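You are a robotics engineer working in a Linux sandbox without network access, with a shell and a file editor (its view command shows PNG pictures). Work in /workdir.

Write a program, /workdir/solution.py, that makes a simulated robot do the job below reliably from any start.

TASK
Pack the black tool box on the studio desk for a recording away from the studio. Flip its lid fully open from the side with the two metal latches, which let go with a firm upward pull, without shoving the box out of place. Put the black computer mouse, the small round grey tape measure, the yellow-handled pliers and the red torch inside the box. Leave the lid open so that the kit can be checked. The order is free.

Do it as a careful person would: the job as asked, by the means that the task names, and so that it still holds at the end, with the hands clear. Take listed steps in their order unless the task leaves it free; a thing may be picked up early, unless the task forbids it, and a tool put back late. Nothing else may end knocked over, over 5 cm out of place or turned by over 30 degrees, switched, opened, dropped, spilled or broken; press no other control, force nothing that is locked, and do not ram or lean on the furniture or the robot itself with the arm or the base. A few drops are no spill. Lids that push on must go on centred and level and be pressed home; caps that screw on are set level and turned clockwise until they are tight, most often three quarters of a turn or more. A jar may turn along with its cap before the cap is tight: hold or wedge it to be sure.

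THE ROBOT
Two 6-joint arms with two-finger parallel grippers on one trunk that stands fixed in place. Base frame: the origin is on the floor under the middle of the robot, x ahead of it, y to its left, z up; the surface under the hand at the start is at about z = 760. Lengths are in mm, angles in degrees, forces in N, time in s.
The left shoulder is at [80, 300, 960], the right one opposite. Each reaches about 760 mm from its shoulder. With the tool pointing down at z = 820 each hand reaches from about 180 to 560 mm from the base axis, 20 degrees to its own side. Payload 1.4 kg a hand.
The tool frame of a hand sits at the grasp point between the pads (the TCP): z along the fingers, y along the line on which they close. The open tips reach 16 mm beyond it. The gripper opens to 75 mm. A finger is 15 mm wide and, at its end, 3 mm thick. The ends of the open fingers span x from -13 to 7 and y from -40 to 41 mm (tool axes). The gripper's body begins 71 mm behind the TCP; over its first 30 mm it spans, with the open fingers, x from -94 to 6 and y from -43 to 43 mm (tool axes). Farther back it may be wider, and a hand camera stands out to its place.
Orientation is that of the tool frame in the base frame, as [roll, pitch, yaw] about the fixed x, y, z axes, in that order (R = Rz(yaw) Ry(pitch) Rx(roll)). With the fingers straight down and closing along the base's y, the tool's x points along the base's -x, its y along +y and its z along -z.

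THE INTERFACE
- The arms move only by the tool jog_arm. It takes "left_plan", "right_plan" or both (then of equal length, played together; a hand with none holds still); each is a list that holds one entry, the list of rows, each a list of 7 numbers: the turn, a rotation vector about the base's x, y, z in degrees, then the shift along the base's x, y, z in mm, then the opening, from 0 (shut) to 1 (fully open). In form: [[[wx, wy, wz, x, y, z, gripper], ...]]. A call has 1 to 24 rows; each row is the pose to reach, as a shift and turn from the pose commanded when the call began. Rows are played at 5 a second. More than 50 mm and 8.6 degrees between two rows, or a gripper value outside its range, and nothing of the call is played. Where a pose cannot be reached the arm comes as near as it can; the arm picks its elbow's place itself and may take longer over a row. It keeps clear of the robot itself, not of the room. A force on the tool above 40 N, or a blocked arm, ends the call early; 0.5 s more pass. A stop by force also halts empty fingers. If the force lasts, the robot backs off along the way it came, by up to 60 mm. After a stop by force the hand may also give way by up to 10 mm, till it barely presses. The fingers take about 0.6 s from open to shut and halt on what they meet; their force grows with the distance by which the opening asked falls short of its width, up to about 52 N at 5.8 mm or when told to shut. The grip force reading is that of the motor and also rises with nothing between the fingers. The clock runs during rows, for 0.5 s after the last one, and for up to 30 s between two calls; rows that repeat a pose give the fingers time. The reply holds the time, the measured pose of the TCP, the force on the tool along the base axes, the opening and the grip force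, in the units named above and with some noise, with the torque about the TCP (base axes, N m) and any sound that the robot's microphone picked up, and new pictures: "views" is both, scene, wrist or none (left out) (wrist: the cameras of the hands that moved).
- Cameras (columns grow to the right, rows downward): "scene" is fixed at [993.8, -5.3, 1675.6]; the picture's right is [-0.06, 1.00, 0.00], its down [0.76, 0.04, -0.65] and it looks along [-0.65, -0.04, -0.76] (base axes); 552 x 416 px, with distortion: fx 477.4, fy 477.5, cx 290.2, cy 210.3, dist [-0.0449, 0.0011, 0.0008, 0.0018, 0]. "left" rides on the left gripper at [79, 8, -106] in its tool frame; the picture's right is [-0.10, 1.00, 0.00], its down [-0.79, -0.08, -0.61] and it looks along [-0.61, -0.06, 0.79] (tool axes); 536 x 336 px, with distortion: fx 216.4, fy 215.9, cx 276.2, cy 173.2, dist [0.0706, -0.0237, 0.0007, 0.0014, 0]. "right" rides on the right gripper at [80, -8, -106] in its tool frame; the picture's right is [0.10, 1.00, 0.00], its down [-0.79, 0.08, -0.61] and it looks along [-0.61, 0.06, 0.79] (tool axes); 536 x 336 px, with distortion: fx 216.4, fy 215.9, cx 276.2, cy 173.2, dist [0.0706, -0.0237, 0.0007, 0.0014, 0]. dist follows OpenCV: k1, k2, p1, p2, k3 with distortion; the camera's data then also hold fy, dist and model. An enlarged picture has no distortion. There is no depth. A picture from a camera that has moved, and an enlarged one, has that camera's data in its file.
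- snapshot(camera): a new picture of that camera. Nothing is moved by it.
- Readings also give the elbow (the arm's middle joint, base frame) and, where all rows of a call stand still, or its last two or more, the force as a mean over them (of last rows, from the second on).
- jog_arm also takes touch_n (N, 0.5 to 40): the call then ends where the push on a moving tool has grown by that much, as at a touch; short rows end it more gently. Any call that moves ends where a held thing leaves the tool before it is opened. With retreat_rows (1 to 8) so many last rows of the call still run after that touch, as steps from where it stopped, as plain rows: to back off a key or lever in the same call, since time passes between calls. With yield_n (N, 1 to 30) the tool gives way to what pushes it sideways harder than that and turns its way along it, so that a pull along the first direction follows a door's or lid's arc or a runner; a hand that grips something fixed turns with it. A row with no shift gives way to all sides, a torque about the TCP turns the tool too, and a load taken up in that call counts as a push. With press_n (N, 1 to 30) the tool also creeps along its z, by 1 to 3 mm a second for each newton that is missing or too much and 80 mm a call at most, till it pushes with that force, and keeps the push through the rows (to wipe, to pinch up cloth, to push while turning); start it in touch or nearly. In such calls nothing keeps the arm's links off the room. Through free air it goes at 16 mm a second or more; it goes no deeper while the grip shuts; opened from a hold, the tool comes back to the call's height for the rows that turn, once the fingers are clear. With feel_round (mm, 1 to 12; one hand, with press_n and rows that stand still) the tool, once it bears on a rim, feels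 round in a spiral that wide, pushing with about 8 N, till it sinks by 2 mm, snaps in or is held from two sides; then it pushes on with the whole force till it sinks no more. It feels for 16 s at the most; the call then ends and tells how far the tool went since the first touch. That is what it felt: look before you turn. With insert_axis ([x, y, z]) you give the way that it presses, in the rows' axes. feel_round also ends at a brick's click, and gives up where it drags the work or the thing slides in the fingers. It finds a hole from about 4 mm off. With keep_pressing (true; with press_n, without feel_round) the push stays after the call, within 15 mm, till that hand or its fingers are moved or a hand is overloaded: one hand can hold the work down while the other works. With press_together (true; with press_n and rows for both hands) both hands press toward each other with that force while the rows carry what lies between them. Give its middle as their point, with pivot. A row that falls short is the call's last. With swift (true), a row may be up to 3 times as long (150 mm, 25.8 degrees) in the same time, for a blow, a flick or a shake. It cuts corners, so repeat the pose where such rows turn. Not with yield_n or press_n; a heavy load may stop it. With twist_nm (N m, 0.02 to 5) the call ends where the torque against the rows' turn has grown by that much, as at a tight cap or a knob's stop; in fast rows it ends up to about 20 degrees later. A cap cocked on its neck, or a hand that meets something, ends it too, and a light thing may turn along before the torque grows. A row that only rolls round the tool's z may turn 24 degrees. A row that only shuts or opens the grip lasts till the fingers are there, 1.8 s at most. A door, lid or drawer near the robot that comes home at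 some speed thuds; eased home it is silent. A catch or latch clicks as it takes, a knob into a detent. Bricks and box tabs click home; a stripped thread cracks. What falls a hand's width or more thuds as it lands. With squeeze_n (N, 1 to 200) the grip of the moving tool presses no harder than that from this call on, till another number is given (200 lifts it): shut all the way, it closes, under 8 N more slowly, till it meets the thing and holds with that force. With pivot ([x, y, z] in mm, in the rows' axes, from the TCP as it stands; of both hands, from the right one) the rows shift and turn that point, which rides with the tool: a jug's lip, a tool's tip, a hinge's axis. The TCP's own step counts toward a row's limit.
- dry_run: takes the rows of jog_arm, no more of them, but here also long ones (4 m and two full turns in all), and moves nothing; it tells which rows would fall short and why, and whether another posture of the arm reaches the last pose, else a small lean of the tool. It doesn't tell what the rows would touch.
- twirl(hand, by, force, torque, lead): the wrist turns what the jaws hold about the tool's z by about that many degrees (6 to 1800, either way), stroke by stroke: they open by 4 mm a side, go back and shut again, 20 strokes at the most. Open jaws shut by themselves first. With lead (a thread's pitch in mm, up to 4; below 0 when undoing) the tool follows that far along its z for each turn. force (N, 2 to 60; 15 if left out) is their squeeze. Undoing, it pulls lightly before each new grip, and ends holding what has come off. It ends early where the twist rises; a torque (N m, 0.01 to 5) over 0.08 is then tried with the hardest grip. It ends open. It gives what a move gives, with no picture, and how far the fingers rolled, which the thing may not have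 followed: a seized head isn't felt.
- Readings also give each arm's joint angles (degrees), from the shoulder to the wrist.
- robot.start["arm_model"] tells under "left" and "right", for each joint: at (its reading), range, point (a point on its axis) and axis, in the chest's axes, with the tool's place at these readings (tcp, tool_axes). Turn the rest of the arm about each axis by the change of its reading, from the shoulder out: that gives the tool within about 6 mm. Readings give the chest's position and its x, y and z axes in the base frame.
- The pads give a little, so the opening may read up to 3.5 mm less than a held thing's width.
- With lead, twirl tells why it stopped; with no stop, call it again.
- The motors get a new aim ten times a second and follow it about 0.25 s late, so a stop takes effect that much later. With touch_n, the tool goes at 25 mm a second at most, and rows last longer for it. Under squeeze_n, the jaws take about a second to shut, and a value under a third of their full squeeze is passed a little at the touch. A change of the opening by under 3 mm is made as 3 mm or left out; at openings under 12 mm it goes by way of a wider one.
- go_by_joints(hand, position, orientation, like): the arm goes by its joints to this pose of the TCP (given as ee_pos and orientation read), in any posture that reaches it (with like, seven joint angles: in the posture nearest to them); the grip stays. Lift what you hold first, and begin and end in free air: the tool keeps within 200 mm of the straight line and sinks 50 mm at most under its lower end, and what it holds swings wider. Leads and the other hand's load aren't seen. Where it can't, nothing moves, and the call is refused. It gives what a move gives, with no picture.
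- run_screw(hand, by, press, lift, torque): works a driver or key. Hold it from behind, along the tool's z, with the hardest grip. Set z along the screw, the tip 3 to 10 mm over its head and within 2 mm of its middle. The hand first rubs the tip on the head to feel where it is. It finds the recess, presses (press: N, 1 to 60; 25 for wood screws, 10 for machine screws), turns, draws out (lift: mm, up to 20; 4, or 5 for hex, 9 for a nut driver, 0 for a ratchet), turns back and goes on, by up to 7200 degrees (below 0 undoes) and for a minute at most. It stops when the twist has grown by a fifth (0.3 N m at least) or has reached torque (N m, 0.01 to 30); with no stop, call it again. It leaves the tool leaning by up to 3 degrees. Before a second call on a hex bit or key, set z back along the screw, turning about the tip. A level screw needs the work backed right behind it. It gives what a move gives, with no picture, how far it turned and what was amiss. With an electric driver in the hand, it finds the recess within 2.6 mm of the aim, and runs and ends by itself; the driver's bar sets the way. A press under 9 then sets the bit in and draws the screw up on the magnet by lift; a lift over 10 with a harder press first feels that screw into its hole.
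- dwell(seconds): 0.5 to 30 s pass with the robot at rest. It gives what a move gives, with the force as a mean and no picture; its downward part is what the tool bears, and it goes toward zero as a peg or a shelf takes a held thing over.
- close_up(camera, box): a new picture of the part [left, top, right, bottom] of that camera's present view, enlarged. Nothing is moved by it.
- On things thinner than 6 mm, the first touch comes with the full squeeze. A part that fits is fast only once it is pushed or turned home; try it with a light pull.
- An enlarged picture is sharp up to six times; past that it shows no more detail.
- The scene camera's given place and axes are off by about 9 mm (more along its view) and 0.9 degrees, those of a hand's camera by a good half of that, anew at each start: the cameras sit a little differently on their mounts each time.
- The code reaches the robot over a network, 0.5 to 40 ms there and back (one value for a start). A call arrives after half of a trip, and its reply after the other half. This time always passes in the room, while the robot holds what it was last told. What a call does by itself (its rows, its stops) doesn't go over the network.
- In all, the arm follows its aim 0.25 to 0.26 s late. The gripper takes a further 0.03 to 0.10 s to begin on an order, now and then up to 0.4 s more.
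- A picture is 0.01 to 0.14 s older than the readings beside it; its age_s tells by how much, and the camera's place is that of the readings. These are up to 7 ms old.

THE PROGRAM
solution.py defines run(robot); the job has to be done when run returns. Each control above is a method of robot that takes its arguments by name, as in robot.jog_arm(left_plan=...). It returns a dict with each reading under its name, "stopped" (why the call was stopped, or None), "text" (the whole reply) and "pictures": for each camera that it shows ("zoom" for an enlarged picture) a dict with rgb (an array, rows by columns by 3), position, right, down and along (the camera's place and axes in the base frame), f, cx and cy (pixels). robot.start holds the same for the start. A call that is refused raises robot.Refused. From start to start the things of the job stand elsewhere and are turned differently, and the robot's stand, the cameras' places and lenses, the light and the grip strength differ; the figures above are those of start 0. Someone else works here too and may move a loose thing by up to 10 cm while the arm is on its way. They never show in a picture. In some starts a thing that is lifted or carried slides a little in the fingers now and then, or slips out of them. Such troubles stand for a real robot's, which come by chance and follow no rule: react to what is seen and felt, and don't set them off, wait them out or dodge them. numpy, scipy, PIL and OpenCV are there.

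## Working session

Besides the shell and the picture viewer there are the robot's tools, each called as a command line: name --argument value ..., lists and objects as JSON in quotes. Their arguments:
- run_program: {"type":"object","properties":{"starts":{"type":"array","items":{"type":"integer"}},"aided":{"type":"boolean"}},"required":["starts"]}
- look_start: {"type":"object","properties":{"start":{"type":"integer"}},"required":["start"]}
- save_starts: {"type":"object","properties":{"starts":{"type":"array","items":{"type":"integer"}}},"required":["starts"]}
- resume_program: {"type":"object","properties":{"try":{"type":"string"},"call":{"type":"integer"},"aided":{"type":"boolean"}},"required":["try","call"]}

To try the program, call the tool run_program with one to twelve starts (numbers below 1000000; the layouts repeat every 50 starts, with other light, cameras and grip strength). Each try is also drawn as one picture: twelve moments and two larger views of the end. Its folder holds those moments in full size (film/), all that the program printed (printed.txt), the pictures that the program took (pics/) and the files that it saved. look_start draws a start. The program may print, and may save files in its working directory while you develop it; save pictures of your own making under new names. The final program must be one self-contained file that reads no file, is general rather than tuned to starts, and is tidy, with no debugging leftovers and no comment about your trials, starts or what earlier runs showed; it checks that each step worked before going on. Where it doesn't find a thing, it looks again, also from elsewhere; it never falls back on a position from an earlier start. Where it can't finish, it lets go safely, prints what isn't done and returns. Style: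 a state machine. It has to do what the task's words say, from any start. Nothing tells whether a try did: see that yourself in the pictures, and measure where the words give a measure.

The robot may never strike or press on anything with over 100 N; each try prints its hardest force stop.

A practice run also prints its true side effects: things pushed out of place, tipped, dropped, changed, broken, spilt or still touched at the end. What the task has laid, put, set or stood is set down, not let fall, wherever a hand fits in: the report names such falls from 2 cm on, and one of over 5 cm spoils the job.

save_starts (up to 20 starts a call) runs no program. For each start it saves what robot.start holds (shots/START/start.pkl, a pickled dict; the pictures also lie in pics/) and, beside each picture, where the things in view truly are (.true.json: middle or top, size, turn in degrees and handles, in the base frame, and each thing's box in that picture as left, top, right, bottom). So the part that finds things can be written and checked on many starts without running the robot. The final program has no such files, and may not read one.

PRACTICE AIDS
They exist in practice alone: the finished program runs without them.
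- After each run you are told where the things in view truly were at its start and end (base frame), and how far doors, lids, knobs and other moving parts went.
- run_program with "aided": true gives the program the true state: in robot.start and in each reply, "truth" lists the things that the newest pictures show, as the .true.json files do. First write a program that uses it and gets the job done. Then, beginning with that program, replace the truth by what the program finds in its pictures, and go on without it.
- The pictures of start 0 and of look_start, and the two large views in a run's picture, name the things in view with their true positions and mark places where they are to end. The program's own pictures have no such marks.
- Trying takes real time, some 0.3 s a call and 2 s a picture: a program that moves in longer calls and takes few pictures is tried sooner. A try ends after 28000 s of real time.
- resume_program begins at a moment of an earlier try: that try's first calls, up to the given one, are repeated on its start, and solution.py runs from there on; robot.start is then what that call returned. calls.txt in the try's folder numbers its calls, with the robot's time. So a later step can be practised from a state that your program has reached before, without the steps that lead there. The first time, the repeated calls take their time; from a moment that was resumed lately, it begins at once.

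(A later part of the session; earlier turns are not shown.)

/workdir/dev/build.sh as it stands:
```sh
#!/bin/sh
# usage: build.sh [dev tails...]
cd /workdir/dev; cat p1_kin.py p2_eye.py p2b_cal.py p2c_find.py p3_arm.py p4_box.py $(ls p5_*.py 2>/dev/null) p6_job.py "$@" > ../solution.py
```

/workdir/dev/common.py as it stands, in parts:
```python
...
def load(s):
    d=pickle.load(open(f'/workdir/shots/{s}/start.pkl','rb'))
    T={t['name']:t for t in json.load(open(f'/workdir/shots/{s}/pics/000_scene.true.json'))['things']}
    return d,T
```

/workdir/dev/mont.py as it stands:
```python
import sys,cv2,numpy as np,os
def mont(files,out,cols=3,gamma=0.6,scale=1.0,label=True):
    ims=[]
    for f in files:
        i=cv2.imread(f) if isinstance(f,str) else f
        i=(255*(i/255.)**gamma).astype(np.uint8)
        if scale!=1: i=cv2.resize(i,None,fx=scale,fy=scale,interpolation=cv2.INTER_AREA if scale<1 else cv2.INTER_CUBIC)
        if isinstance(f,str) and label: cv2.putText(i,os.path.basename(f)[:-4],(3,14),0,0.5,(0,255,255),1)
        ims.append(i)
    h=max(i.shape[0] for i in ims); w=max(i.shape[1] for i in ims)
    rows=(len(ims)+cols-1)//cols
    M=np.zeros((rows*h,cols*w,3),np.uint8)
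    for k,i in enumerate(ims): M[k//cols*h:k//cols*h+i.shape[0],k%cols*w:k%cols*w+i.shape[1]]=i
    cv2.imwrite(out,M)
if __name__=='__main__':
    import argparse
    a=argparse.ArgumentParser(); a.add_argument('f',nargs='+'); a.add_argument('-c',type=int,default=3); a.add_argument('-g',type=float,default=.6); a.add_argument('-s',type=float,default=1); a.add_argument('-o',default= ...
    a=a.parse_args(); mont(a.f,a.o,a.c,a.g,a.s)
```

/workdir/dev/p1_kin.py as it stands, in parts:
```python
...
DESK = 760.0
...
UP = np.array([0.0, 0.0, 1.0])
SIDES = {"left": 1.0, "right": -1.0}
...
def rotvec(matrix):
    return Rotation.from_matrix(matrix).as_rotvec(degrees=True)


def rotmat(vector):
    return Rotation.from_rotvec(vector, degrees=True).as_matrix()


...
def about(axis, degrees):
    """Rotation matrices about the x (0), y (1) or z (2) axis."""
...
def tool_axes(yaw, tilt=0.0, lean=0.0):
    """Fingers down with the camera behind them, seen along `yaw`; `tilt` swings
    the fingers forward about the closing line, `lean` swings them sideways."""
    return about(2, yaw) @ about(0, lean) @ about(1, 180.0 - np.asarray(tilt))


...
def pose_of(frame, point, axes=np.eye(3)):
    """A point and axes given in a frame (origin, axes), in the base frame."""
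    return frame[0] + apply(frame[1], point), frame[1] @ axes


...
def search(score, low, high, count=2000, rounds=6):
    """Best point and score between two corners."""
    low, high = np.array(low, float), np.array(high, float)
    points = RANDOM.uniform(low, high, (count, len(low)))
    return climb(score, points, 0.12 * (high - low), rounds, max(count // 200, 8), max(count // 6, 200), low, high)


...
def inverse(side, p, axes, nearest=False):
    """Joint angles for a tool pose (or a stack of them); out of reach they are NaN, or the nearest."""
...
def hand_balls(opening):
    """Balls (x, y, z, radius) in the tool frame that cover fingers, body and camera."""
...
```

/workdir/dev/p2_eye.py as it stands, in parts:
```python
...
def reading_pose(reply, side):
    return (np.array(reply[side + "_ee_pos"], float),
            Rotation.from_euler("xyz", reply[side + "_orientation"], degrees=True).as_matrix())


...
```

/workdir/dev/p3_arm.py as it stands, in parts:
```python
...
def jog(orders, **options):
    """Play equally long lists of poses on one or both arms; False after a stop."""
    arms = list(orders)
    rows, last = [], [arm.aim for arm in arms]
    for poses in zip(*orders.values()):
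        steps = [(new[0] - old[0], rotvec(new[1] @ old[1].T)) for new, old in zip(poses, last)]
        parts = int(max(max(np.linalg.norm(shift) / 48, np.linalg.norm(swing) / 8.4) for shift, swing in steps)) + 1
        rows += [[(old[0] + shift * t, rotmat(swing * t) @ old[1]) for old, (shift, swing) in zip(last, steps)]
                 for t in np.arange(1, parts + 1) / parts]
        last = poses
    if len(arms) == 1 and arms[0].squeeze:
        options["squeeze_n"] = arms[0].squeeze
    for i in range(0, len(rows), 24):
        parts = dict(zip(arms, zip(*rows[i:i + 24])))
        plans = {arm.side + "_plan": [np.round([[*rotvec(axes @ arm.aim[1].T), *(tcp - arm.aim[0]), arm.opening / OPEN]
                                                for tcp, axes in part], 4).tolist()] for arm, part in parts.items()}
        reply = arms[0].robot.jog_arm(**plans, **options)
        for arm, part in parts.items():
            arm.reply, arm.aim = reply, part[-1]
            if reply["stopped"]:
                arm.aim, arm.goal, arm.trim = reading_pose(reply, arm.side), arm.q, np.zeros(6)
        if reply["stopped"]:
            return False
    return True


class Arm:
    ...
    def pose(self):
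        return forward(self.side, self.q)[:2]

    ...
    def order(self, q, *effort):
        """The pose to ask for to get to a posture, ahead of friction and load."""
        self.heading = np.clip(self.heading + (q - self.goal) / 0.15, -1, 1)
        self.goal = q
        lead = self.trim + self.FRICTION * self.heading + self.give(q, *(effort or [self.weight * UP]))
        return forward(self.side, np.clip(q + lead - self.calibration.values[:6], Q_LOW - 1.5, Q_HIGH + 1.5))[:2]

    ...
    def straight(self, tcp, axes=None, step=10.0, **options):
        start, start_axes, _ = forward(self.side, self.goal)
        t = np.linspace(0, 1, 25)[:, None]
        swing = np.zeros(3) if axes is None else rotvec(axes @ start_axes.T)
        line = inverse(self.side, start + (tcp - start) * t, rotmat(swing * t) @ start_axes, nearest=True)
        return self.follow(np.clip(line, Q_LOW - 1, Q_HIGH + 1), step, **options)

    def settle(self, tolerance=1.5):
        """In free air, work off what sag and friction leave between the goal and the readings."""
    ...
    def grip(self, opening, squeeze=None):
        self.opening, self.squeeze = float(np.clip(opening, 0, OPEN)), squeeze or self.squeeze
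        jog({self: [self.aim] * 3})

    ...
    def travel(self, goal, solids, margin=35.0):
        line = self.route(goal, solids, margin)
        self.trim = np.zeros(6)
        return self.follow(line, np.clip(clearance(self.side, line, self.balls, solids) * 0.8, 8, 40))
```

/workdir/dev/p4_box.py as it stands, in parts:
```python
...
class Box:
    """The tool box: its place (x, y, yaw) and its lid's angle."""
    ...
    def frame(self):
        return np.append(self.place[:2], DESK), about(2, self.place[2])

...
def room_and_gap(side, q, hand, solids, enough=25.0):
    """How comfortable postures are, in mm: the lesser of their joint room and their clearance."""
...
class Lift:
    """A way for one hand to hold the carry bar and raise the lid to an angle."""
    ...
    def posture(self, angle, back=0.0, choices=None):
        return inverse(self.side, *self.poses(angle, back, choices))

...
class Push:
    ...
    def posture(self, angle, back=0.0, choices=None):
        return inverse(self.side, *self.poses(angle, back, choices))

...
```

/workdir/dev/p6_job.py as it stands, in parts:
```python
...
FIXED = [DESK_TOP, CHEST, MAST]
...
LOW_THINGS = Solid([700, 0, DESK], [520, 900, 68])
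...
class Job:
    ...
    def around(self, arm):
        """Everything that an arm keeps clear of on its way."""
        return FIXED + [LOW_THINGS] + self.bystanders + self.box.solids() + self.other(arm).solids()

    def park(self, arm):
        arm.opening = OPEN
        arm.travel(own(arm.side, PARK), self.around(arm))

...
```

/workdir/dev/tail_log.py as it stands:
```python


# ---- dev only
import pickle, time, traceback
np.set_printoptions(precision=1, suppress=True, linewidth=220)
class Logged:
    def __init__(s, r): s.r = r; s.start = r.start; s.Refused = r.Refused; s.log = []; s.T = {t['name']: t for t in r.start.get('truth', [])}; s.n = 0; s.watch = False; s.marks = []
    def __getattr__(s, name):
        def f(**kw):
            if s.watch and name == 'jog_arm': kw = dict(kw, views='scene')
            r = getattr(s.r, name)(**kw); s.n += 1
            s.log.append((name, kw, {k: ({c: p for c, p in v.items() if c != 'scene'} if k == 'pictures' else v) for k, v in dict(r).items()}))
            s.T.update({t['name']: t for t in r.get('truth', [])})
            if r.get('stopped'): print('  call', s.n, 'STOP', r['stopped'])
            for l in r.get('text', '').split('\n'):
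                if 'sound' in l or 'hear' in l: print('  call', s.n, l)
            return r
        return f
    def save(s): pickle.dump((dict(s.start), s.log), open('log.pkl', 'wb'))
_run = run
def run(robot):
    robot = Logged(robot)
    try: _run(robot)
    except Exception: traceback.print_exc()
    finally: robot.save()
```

resume_program --try "018_start15" --call 48 --aided true

```text
start 15: the program ran to its end; ended at 119 s after 27 calls; force stops 1, the hardest at 40 N; side effects: tool box lid is still touched; picture: runs/023_start15/film.png
truly, at the start (base frame, mm): tool box lid middle [551.0, 112.0, 927.0], turned to -0.0 degrees (shut 0.0, open 105.0); computer mouse middle [526.0, -243.0, 779.0], turned 44.0 degrees; tool box middle [550.0, 112.0, 821.0], turned 82.0 degrees; tape measure middle [339.0, 140.0, 793.0], turned -33.0 degrees; pliers middle [336.0, -309.0, 768.0], turned 32.0 degrees; torch middle [276.0, -26.0, 782.0], turned 100.0 degrees; tumbler middle [540.0, -410.0, 806.0], turned -90.0 degrees; mug middle [570.0, -530.0, 807.0], turned -30.0 degrees; notepad middle [430.0, 530.0, 764.0], turned -90.0 degrees; controller undo key middle [720.0, -286.0, 794.0], slid to -0.0 (shut 0.0, open 3.0); controller bounce key middle [720.0, -320.0, 794.0], slid to -0.0 (shut 0.0, open 3.0); controller stop key middle [720.0, -252.0, 794.0], slid to -0.0 (shut 0.0, open 3.0); controller play key middle [720.0, -218.0, 794.0], slid to -0.0 (shut 0.0, open 3.0); controller record key middle [720.0, -184.0, 794.0], slid to -0.0 (shut 0.0, open 3.0); controller arm key middle [720.0, -150.0, 794.0], slid to -0.0 (shut 0.0, open 3.0); transport controller middle [760.0, -270.0, 775.0], turned -90.0 degrees
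truly, at the end (base frame, mm): tool box lid middle [551.0, 123.0, 927.0], turned to -0.0 degrees (shut 0.0, open 105.0); computer mouse middle [526.0, -243.0, 779.0], turned 44.0 degrees; tool box middle [550.0, 123.0, 822.0], turned 82.0 degrees; tape measure middle [339.0, 140.0, 793.0], turned -33.0 degrees; pliers middle [336.0, -309.0, 768.0], turned 32.0 degrees; torch middle [276.0, -26.0, 782.0], turned 100.0 degrees; interface speaker pair key middle [802.0, 137.0, 814.0], slid to -0.0 (shut 0.0, open 3.0); interface mute key middle [799.0, 172.0, 814.0], slid to -0.0 (shut 0.0, open 3.0); interface monitor knob middle [844.0, 55.0, 821.0], turned to 67.5 degrees (shut 0.0, open 270.0); audio interface middle [840.0, 100.0, 785.0], turned -85.0 degrees; controller arm key middle [720.0, -150.0, 794.0], slid to -0.0 (shut 0.0, open 3.0); controller record key middle [720.0, -184.0, 794.0], slid to -0.0 (shut 0.0, open 3.0); lid middle [640.0, 490.0, 970.0], turned -90.0 degrees; controller play key middle [720.0, -218.0, 794.0], slid to -0.0 (shut 0.0, open 3.0); water bottle middle [640.0, 490.0, 866.0], turned -90.0 degrees; controller stop key middle [720.0, -252.0, 794.0], slid to -0.0 (shut 0.0, open 3.0)
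truly, parts that move: tool box lid turns from 0 (shut) to 105 (open) degrees: -0 at the start, -0 to 0.1 on the way, -0 at the end; controller undo key slides from 0 (shut) to 3 (open) mm: -0 at the start, -0 to -0 on the way, -0 at the end; controller bounce key slides from 0 (shut) to 3 (open) mm: -0 at the start, -0 to -0 on the way, -0 at the end; controller stop key slides from 0 (shut) to 3 (open) mm: -0 at the start, -0 to -0 on the way, -0 at the end; controller play key slides from 0 (shut) to 3 (open) mm: -0 at the start, -0 to -0 on the way, -0 at the end; controller record key slides from 0 (shut) to 3 (open) mm: -0 at the start, -0 to -0 on the way, -0 at the end; controller arm key slides from 0 (shut) to 3 (open) mm: -0 at the start, -0 to -0 on the way, -0 at the end; interface speaker pair key slides from 0 (shut) to 3 (open) mm: -0 at the start, -0 to -0 on the way, -0 at the end
[ -0.5  -6.1 -11.9  -4.2  -0.3] [-106.1  -66.2  -10.    21.2] 19.139353341783522
7  l [ -0.9   4.5 203. ] F[ 0.2 -5.3  5.5] w22.2 lid -0.0 z 0 0 box [0. 0.] 0.0
17 pull 22 l [ -1.6   4.8 223.8] F[  0.3   2.4 -15.8] w22.2 lid 0.1 z 15 17 box [ 0.1 -1. ] 0.0
18 tap 0 l [ -1.1   5.5 222.4] F[  1.1  13.2 -21.2] w22.1 r [-109.8   85.8  264.3] F[-1.1  0.5  0. ] w0.0 lid 0.1 z 10 19 box [ 6.7 -4. ] 0.0
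19 tap 15 l [ -0.5   6.  221.8] F[  1.3   6.  -18.3] w22.1 r [-109.2   87.4  264.6] F[-6.4  6.4 -4.1] w0.0 lid 0.1 z 8 19 box [ 5.8 -5.2] 0.0
20 tap 30 l [  0.8   6.  220.6] F[  0.8   5.1 -18. ] w22.1 r [-110.    86.4  273.1] F[ 0.7 -1.   1.1] w0.0 lid 0.1 z 5 19 box [ 6.1 -7.2] 0.0
21 tap 45 l [  3.    5.9 218.6] F[  0.9   3.9 -18.2] w22.0 r [-112.4   87.   273.8] F[-2.6  3.7 -1.5] w0.0 lid 0.1 z -1 20 box [  5.7 -11.3] 0.0
  call 22 STOP stopped in row 3 (right hand): the force on the tool passed its limit at 40 N (the readings are from after the stop); the commanded pose is now the measured one
22 tap 60 l [  8.2   6.4 210. ] F[ 0.6  3.6 -5. ] w22.2 r [-107.1   82.   200.3] F[-4.5  3.7 -1.1] w0.0 lid 0.0 z -1 9 box [11.8 -4.3] 0.0
23 pull 12 l [  9.7   7.2 202.4] F[-0.  -7.8  6.5] w22.1 lid -0.0 z 0 0 box [10.7  2.6] 0.0
24 pull 9 l [  9.5   7.2 201.9] F[ 0.6 -3.7  9.6] w22.1 lid -0.0 z 0 0 box [10.7  2.6] 0.0
25 pull 7 l [  9.1   7.4 200.8] F[1.8 5.  6.6] w22.1 lid -0.0 z 0 0 box [10.7  2.6] 0.0
26 pull 5 l [  9.3   7.4 200.3] F[ 1.5  0.2 10.3] w22.1 lid -0.0 z 0 0 box [10.7  2.6] 0.0
27 pull 3 l [  9.5   7.4 199.5] F[ 1.  6. 12.] w22.1 lid -0.0 z 0 0 box [10.7  2.6] 0.0
```

```bash
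cd /workdir; export OMP_NUM_THREADS=1 OPENBLAS_NUM_THREADS=1
cat > dev/t25.py <<'E'
exec(open('/workdir/dev/data.py').read())
def aims(run,base=None,call=0):
    st,log=pickle.load(open('/workdir/runs/'+run+'/log.pkl','rb'))
    if base:
        s0,l0=pickle.load(open('/workdir/runs/'+base+'/log.pkl','rb')); st,log=s0,l0[:call]+log
    aim={s:reading_pose(st,s) for s in SIDES}; last=st
    for i,(n,kw,r) in enumerate(log,1):
        if n!='jog_arm': continue
        for s in SIDES:
            if s+'_plan' in kw:
                row=np.array(kw[s+'_plan'][0][-1]); aim[s]=(aim[s][0]+row[3:6],rotmat(row[:3])@aim[s][1])
                p,a=reading_pose(last if r['stopped'] else r,s); e=inverse(s,*aim[s],nearest=True)-inverse(s,p,a,nearest=True)
                if np.linalg.norm(aim[s][0]-p)>75 and (i>call or not base): print(run,i-call,s,'pos %.0f rot %.1f'%(np.linalg.norm(aim[s][0]-p),np.linalg.norm(rotvec(aim[s][1]@a.T))),e,(r['stopped'] or '')[:50])
        if r['stopped']: aim={s:reading_pose(r,s) for s in SIDES}
        last=r
aims('021_start15','018_start15',48); aims('018_start16')
E
python3 dev/t25.py; ls runs/022_start15/film runs/009_start47/pics | head -60
```

```text
021_start15 11 left pos 87 rot 16.5 [ -3.6  -3.4  -0.7  -5.8 -11.5   0.4] 
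021_start15 12 left pos 103 rot 20.3 [ -3.5  -4.1  -2.4  -7.5 -12.4   1.1] 
021_start15 13 left pos 117 rot 23.4 [ -3.5  -4.9  -3.   -9.4 -13.    1.5] stopped in row 3 (left hand): the arm was blocked;
018_start16 64 left pos 80 rot 14.0 [-0.3 -5.7 -2.6 -5.4 -0.   0.9] 
018_start16 65 left pos 90 rot 15.7 [-0.3 -6.1 -3.6 -5.7 -0.1  0.9] 
018_start16 66 left pos 99 rot 16.9 [-0.2 -6.5 -4.4 -5.9 -0.1  0.7] 
018_start16 67 left pos 107 rot 17.9 [-0.1 -6.8 -5.2 -5.7 -0.2  0.7] 
018_start16 68 left pos 118 rot 19.0 [-0.1 -6.8 -7.3 -4.8 -0.2  0.6] stopped in row 2 (left hand): the held thing left 
runs/009_start47/pics:
000_left.json
000_left.png
000_right.json
000_right.png
000_scene.json
000_scene.png
005_right.json
005_right.png
006_zoom.json
006_zoom.png
007_right.json
007_right.png
008_scene.json
008_scene.png
009_right.json
009_right.png
010_scene.json
010_scene.png
011_right.json
011_right.png
012_scene.json
012_scene.png
013_right.json
013_right.png
014_scene.json
014_scene.png
015_right.json
015_right.png
016_scene.json
016_scene.png
017_right.json
017_right.png
018_scene.json
018_scene.png
019_right.json
019_right.png
020_scene.json
020_scene.png
021_right.json
021_right.png
022_scene.json
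022_scene.png
023_right.json
023_right.png
024_scene.json
024_scene.png

runs/022_start15/film:
00_84s.png
01_90s.png
02_102s.png
03_103s.png
04_104s.png
05_105s.png
06_107s.png
07_109s.png
08_112s.png
09_113s.png
10_115s.png
```

View /workdir/runs/009_start47/pics/006_zoom.png

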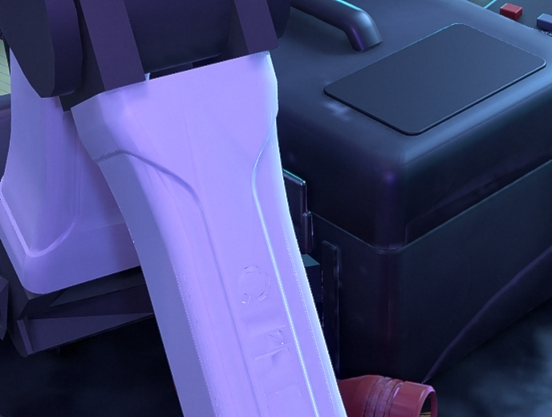

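```bash
cd /workdir; ls runs/*/pics/*zoom*.png | head -40; cat dev/mont.py
```

```text
runs/005_start21/pics/001_zoom.png
runs/005_start21/pics/002_zoom.png
runs/005_start21/pics/003_zoom.png
runs/005_start21/pics/004_zoom.png
runs/005_start21/pics/005_zoom.png
runs/005_start21/pics/006_zoom.png
runs/005_start21/pics/007_zoom.png
runs/006_start40/pics/003_zoom.png
runs/006_start40/pics/006_zoom.png
runs/006_start40/pics/009_zoom.png
runs/008_start40/pics/005_zoom.png
runs/008_start40/pics/008_zoom.png
runs/008_start40/pics/012_zoom.png
runs/008_start40/pics/015_zoom.png
runs/008_start40/pics/019_zoom.png
runs/008_start40/pics/032_zoom.png
runs/009_start47/pics/006_zoom.png
runs/013_start40/pics/016_zoom.png
runs/015_start1/pics/007_zoom.png
runs/015_start1/pics/008_zoom.png
runs/015_start1/pics/009_zoom.png
runs/015_start1/pics/010_zoom.png
runs/015_start1/pics/011_zoom.png
runs/015_start10/pics/007_zoom.png
runs/015_start10/pics/008_zoom.png
runs/015_start10/pics/009_zoom.png
runs/015_start10/pics/010_zoom.png
runs/015_start10/pics/011_zoom.png
runs/015_start22/pics/007_zoom.png
runs/015_start22/pics/008_zoom.png
runs/015_start22/pics/009_zoom.png
runs/015_start22/pics/010_zoom.png
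runs/015_start22/pics/011_zoom.png
runs/015_start3/pics/007_zoom.png
runs/015_start3/pics/008_zoom.png
runs/015_start3/pics/009_zoom.png
runs/015_start3/pics/010_zoom.png
runs/015_start3/pics/011_zoom.png
runs/016_start22/pics/007_zoom.png
runs/016_start22/pics/010_zoom.png
import sys,cv2,numpy as np,os
def mont(files,out,cols=3,gamma=0.6,scale=1.0,label=True):
    ims=[]
    for f in files:
        i=cv2.imread(f) if isinstance(f,str) else f
        i=(255*(i/255.)**gamma).astype(np.uint8)
        if scale!=1: i=cv2.resize(i,None,fx=scale,fy=scale,interpolation=cv2.INTER_AREA if scale<1 else cv2.INTER_CUBIC)
        if isinstance(f,str) and label: cv2.putText(i,os.path.basename(f)[:-4],(3,14),0,0.5,(0,255,255),1)
        ims.append(i)
    h=max(i.shape[0] for i in ims); w=max(i.shape[1] for i in ims)
    rows=(len(ims)+cols-1)//cols
    M=np.zeros((rows*h,cols*w,3),np.uint8)
    for k,i in enumerate(ims): M[k//cols*h:k//cols*h+i.shape[0],k%cols*w:k%cols*w+i.shape[1]]=i
    cv2.imwrite(out,M)
if __name__=='__main__':
    import argparse
    a=argparse.ArgumentParser(); a.add_argument('f',nargs='+'); a.add_argument('-c',type=int,default=3); a.add_argument('-g',type=float,default=.6); a.add_argument('-s',type=float,default=1); a.add_argument('-o',default='/workdir/view/v.png')
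    a=a.parse_args(); mont(a.f,a.o,a.c,a.g,a.s)
```

```bash
cd /workdir; python3 dev/mont.py runs/005_start21/pics/00[1-6]_zoom.png -c 3 -g 0.55 -s 0.9
```

```text
(no output)
```

View /workdir/view/v.png

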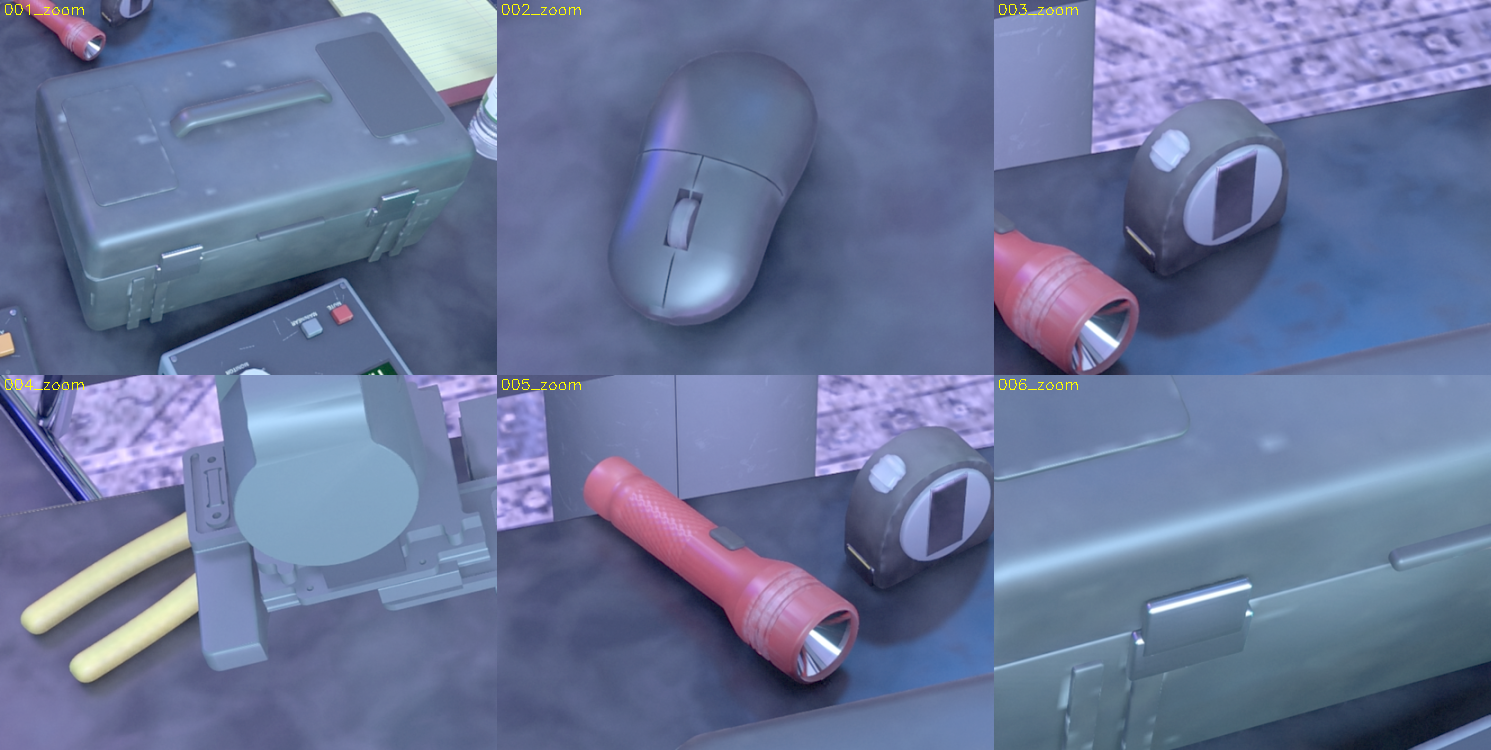

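```bash
cd /workdir; export OMP_NUM_THREADS=1 OPENBLAS_NUM_THREADS=1; python3 - <<'E'
import json
out={}
for s in range(50):
    A={}
    for c in ['left','right','scene']:
        for t in json.load(open(f'/workdir/shots/{s}/pics/000_{c}.true.json'))['things']: A[t['name']]=t
    b=A['tool box']; y=b['yaw']
    k='B' if 45<y<135 else 'A' if -135<y<-45 else 'C'
    out.setdefault(k,[]).append(f"{s}:{b['centre'][0]:.0f},{b['centre'][1]:.0f},{y:.0f}")
for k,v in out.items(): print(k,' '.join(v))
E
python3 - <<'E'
s=open('/workdir/dev/p3_arm.py').read()
s=s.replace('''        reply = arms[0].robot.jog_arm(**plans, **options)
''','''        reply = arms[0].robot.jog_arm(**plans, **options)
''')
E
cat > dev/x6.py <<'E'

def _run(robot):
    R = robot; job = Job(robot); T = R.T['tool box']; box = job.box = Box([*T['centre'][:2], T['yaw']]); B = box.frame[1]
    solids = FIXED + [LOW_THINGS]
    for arm in job.arms:
        arm.straight(np.append(arm.pose[0][:2], max(arm.pose[0][2], DESK + 235)), step=30); job.park(arm)
    Lift.LOW, Lift.HIGH = (-1, -45, -20, -48, -1), (1, 50, 20, 48, 1)
    lift = max((Lift(box, s, 10, solids) for s in SIDES), key=lambda l: l.value)
    a = job.arms[lift.side == 'right']; h = job.other(a)
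    a.travel(lift.posture(0, 45), job.around(a)); a.settle()
    a.straight(*lift.poses(0, 5), step=8); a.grip(30); a.straight(*lift.poses(0, -12), step=8); a.grip(0, 200)
    a.trim[:] = 0; jog({a: [a.order(a.q)] * 2})
    tcp, axes = a.pose; R.watch = True; out = []
    def state():
        L = R.T['tool box lid']; return L['now'], L['pivot'][2] - 885, L['handles'][0][2] - 891
    for f in (7, 10, *range(11, 27)):
        rise = a.pose[0][2] - tcp[2]
        held = inverse(a.side, tcp + rise * UP, axes, nearest=True)
        a.trim += 0.5 * (held - a.q)
        if not jog({a: [a.order(held, f * UP, -0.2 * B[:, 0])] * 2}): return
        s = state(); out.append(f'{f}:{s[1]:.0f}/{s[2]:.0f}')
        if s[0] > 1 or min(s[1:]) > 3: break
    print('w', a.width, *out[-5:], 'lid', s[0], 'rise', round(a.pose[0][2] - tcp[2]))
    if s[0] > 1: return
    R.watch = False
    other = solids + a.solids()
    def poses(c, back):
        x, heading, dip, roll = c.T
        axes = tool_axes(box.place[2] - 90 + heading, 90 - dip) @ about(2, roll)
        tip = pose_of(box.frame, np.stack([x, 0 * x + 104 + back, 0 * x + 115], -1))[0]
        return tip - 16 * axes[..., 2], axes
    def score(c):
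        v = [room_and_gap(h.side, inverse(h.side, *poses(c, b)), hand_balls(0)[12:], other + box.solids()) for b in (0, 70)]
        return np.min(v, 0) - (c[:, 0] / 30) ** 2 - (c[:, 1] / 20) ** 2 - (c[:, 2] / 20) ** 2
    c, v = search(score, (-120, -60, -10, -180), (120, 60, 60, 180))
    h.opening = 0.; h.travel(inverse(h.side, *poses(c, 70)), job.around(h)); h.settle(); R.watch = True
    for backs in ((47, 23, 0, -20), (40, 10, -20), (22, -25), (0, -30), (-30, -30), (-50, -30), (-75, -30)):
        pp = [h.order(inverse(h.side, *poses(c, b))) for b in (*backs, 40, 70, 70)]
        plan = [[*rotvec(ax @ h.aim[1].T), *(p - h.aim[0]), 0] for p, ax in pp]
        a.reply = h.reply = R.jog_arm(**{h.side + '_plan': [np.round(plan, 3).tolist()]}, swift=True); h.aim = pp[-1]
        s = state()
        if a.reply['stopped'] or s[0] > 1: break
    print('tap', c, backs, s)
E
dev/build.sh tail_log.py x6.py
```

```text
A 0:535,66,-74 1:560,10,-90 2:507,162,-91 4:446,45,-93 6:485,133,-91 8:526,21,-92 9:571,130,-85 11:450,67,-101 12:521,64,-78 14:582,35,-92 16:522,53,-93 17:596,125,-85 18:511,96,-81 25:519,65,-95 26:488,196,-81 27:553,143,-103 29:564,72,-92 31:537,126,-90 35:630,76,-87 36:575,55,-90 40:510,60,-90 43:460,110,-90 45:510,60,-90 47:510,60,-90
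B 3:498,205,92 5:487,219,88 7:574,-3,89 10:643,82,99 13:596,89,84 15:550,112,82 19:532,90,79 20:598,170,88 21:630,37,88 23:555,164,87 24:599,129,90 28:648,78,80 32:559,54,89 33:501,179,97 34:546,180,94 37:540,105,115 38:547,138,89 39:630,84,87 41:558,133,120 42:560,172,82 46:530,210,103 48:556,101,65 49:569,96,97
C 22:560,-16,-179 30:532,49,3 44:480,91,-3
```

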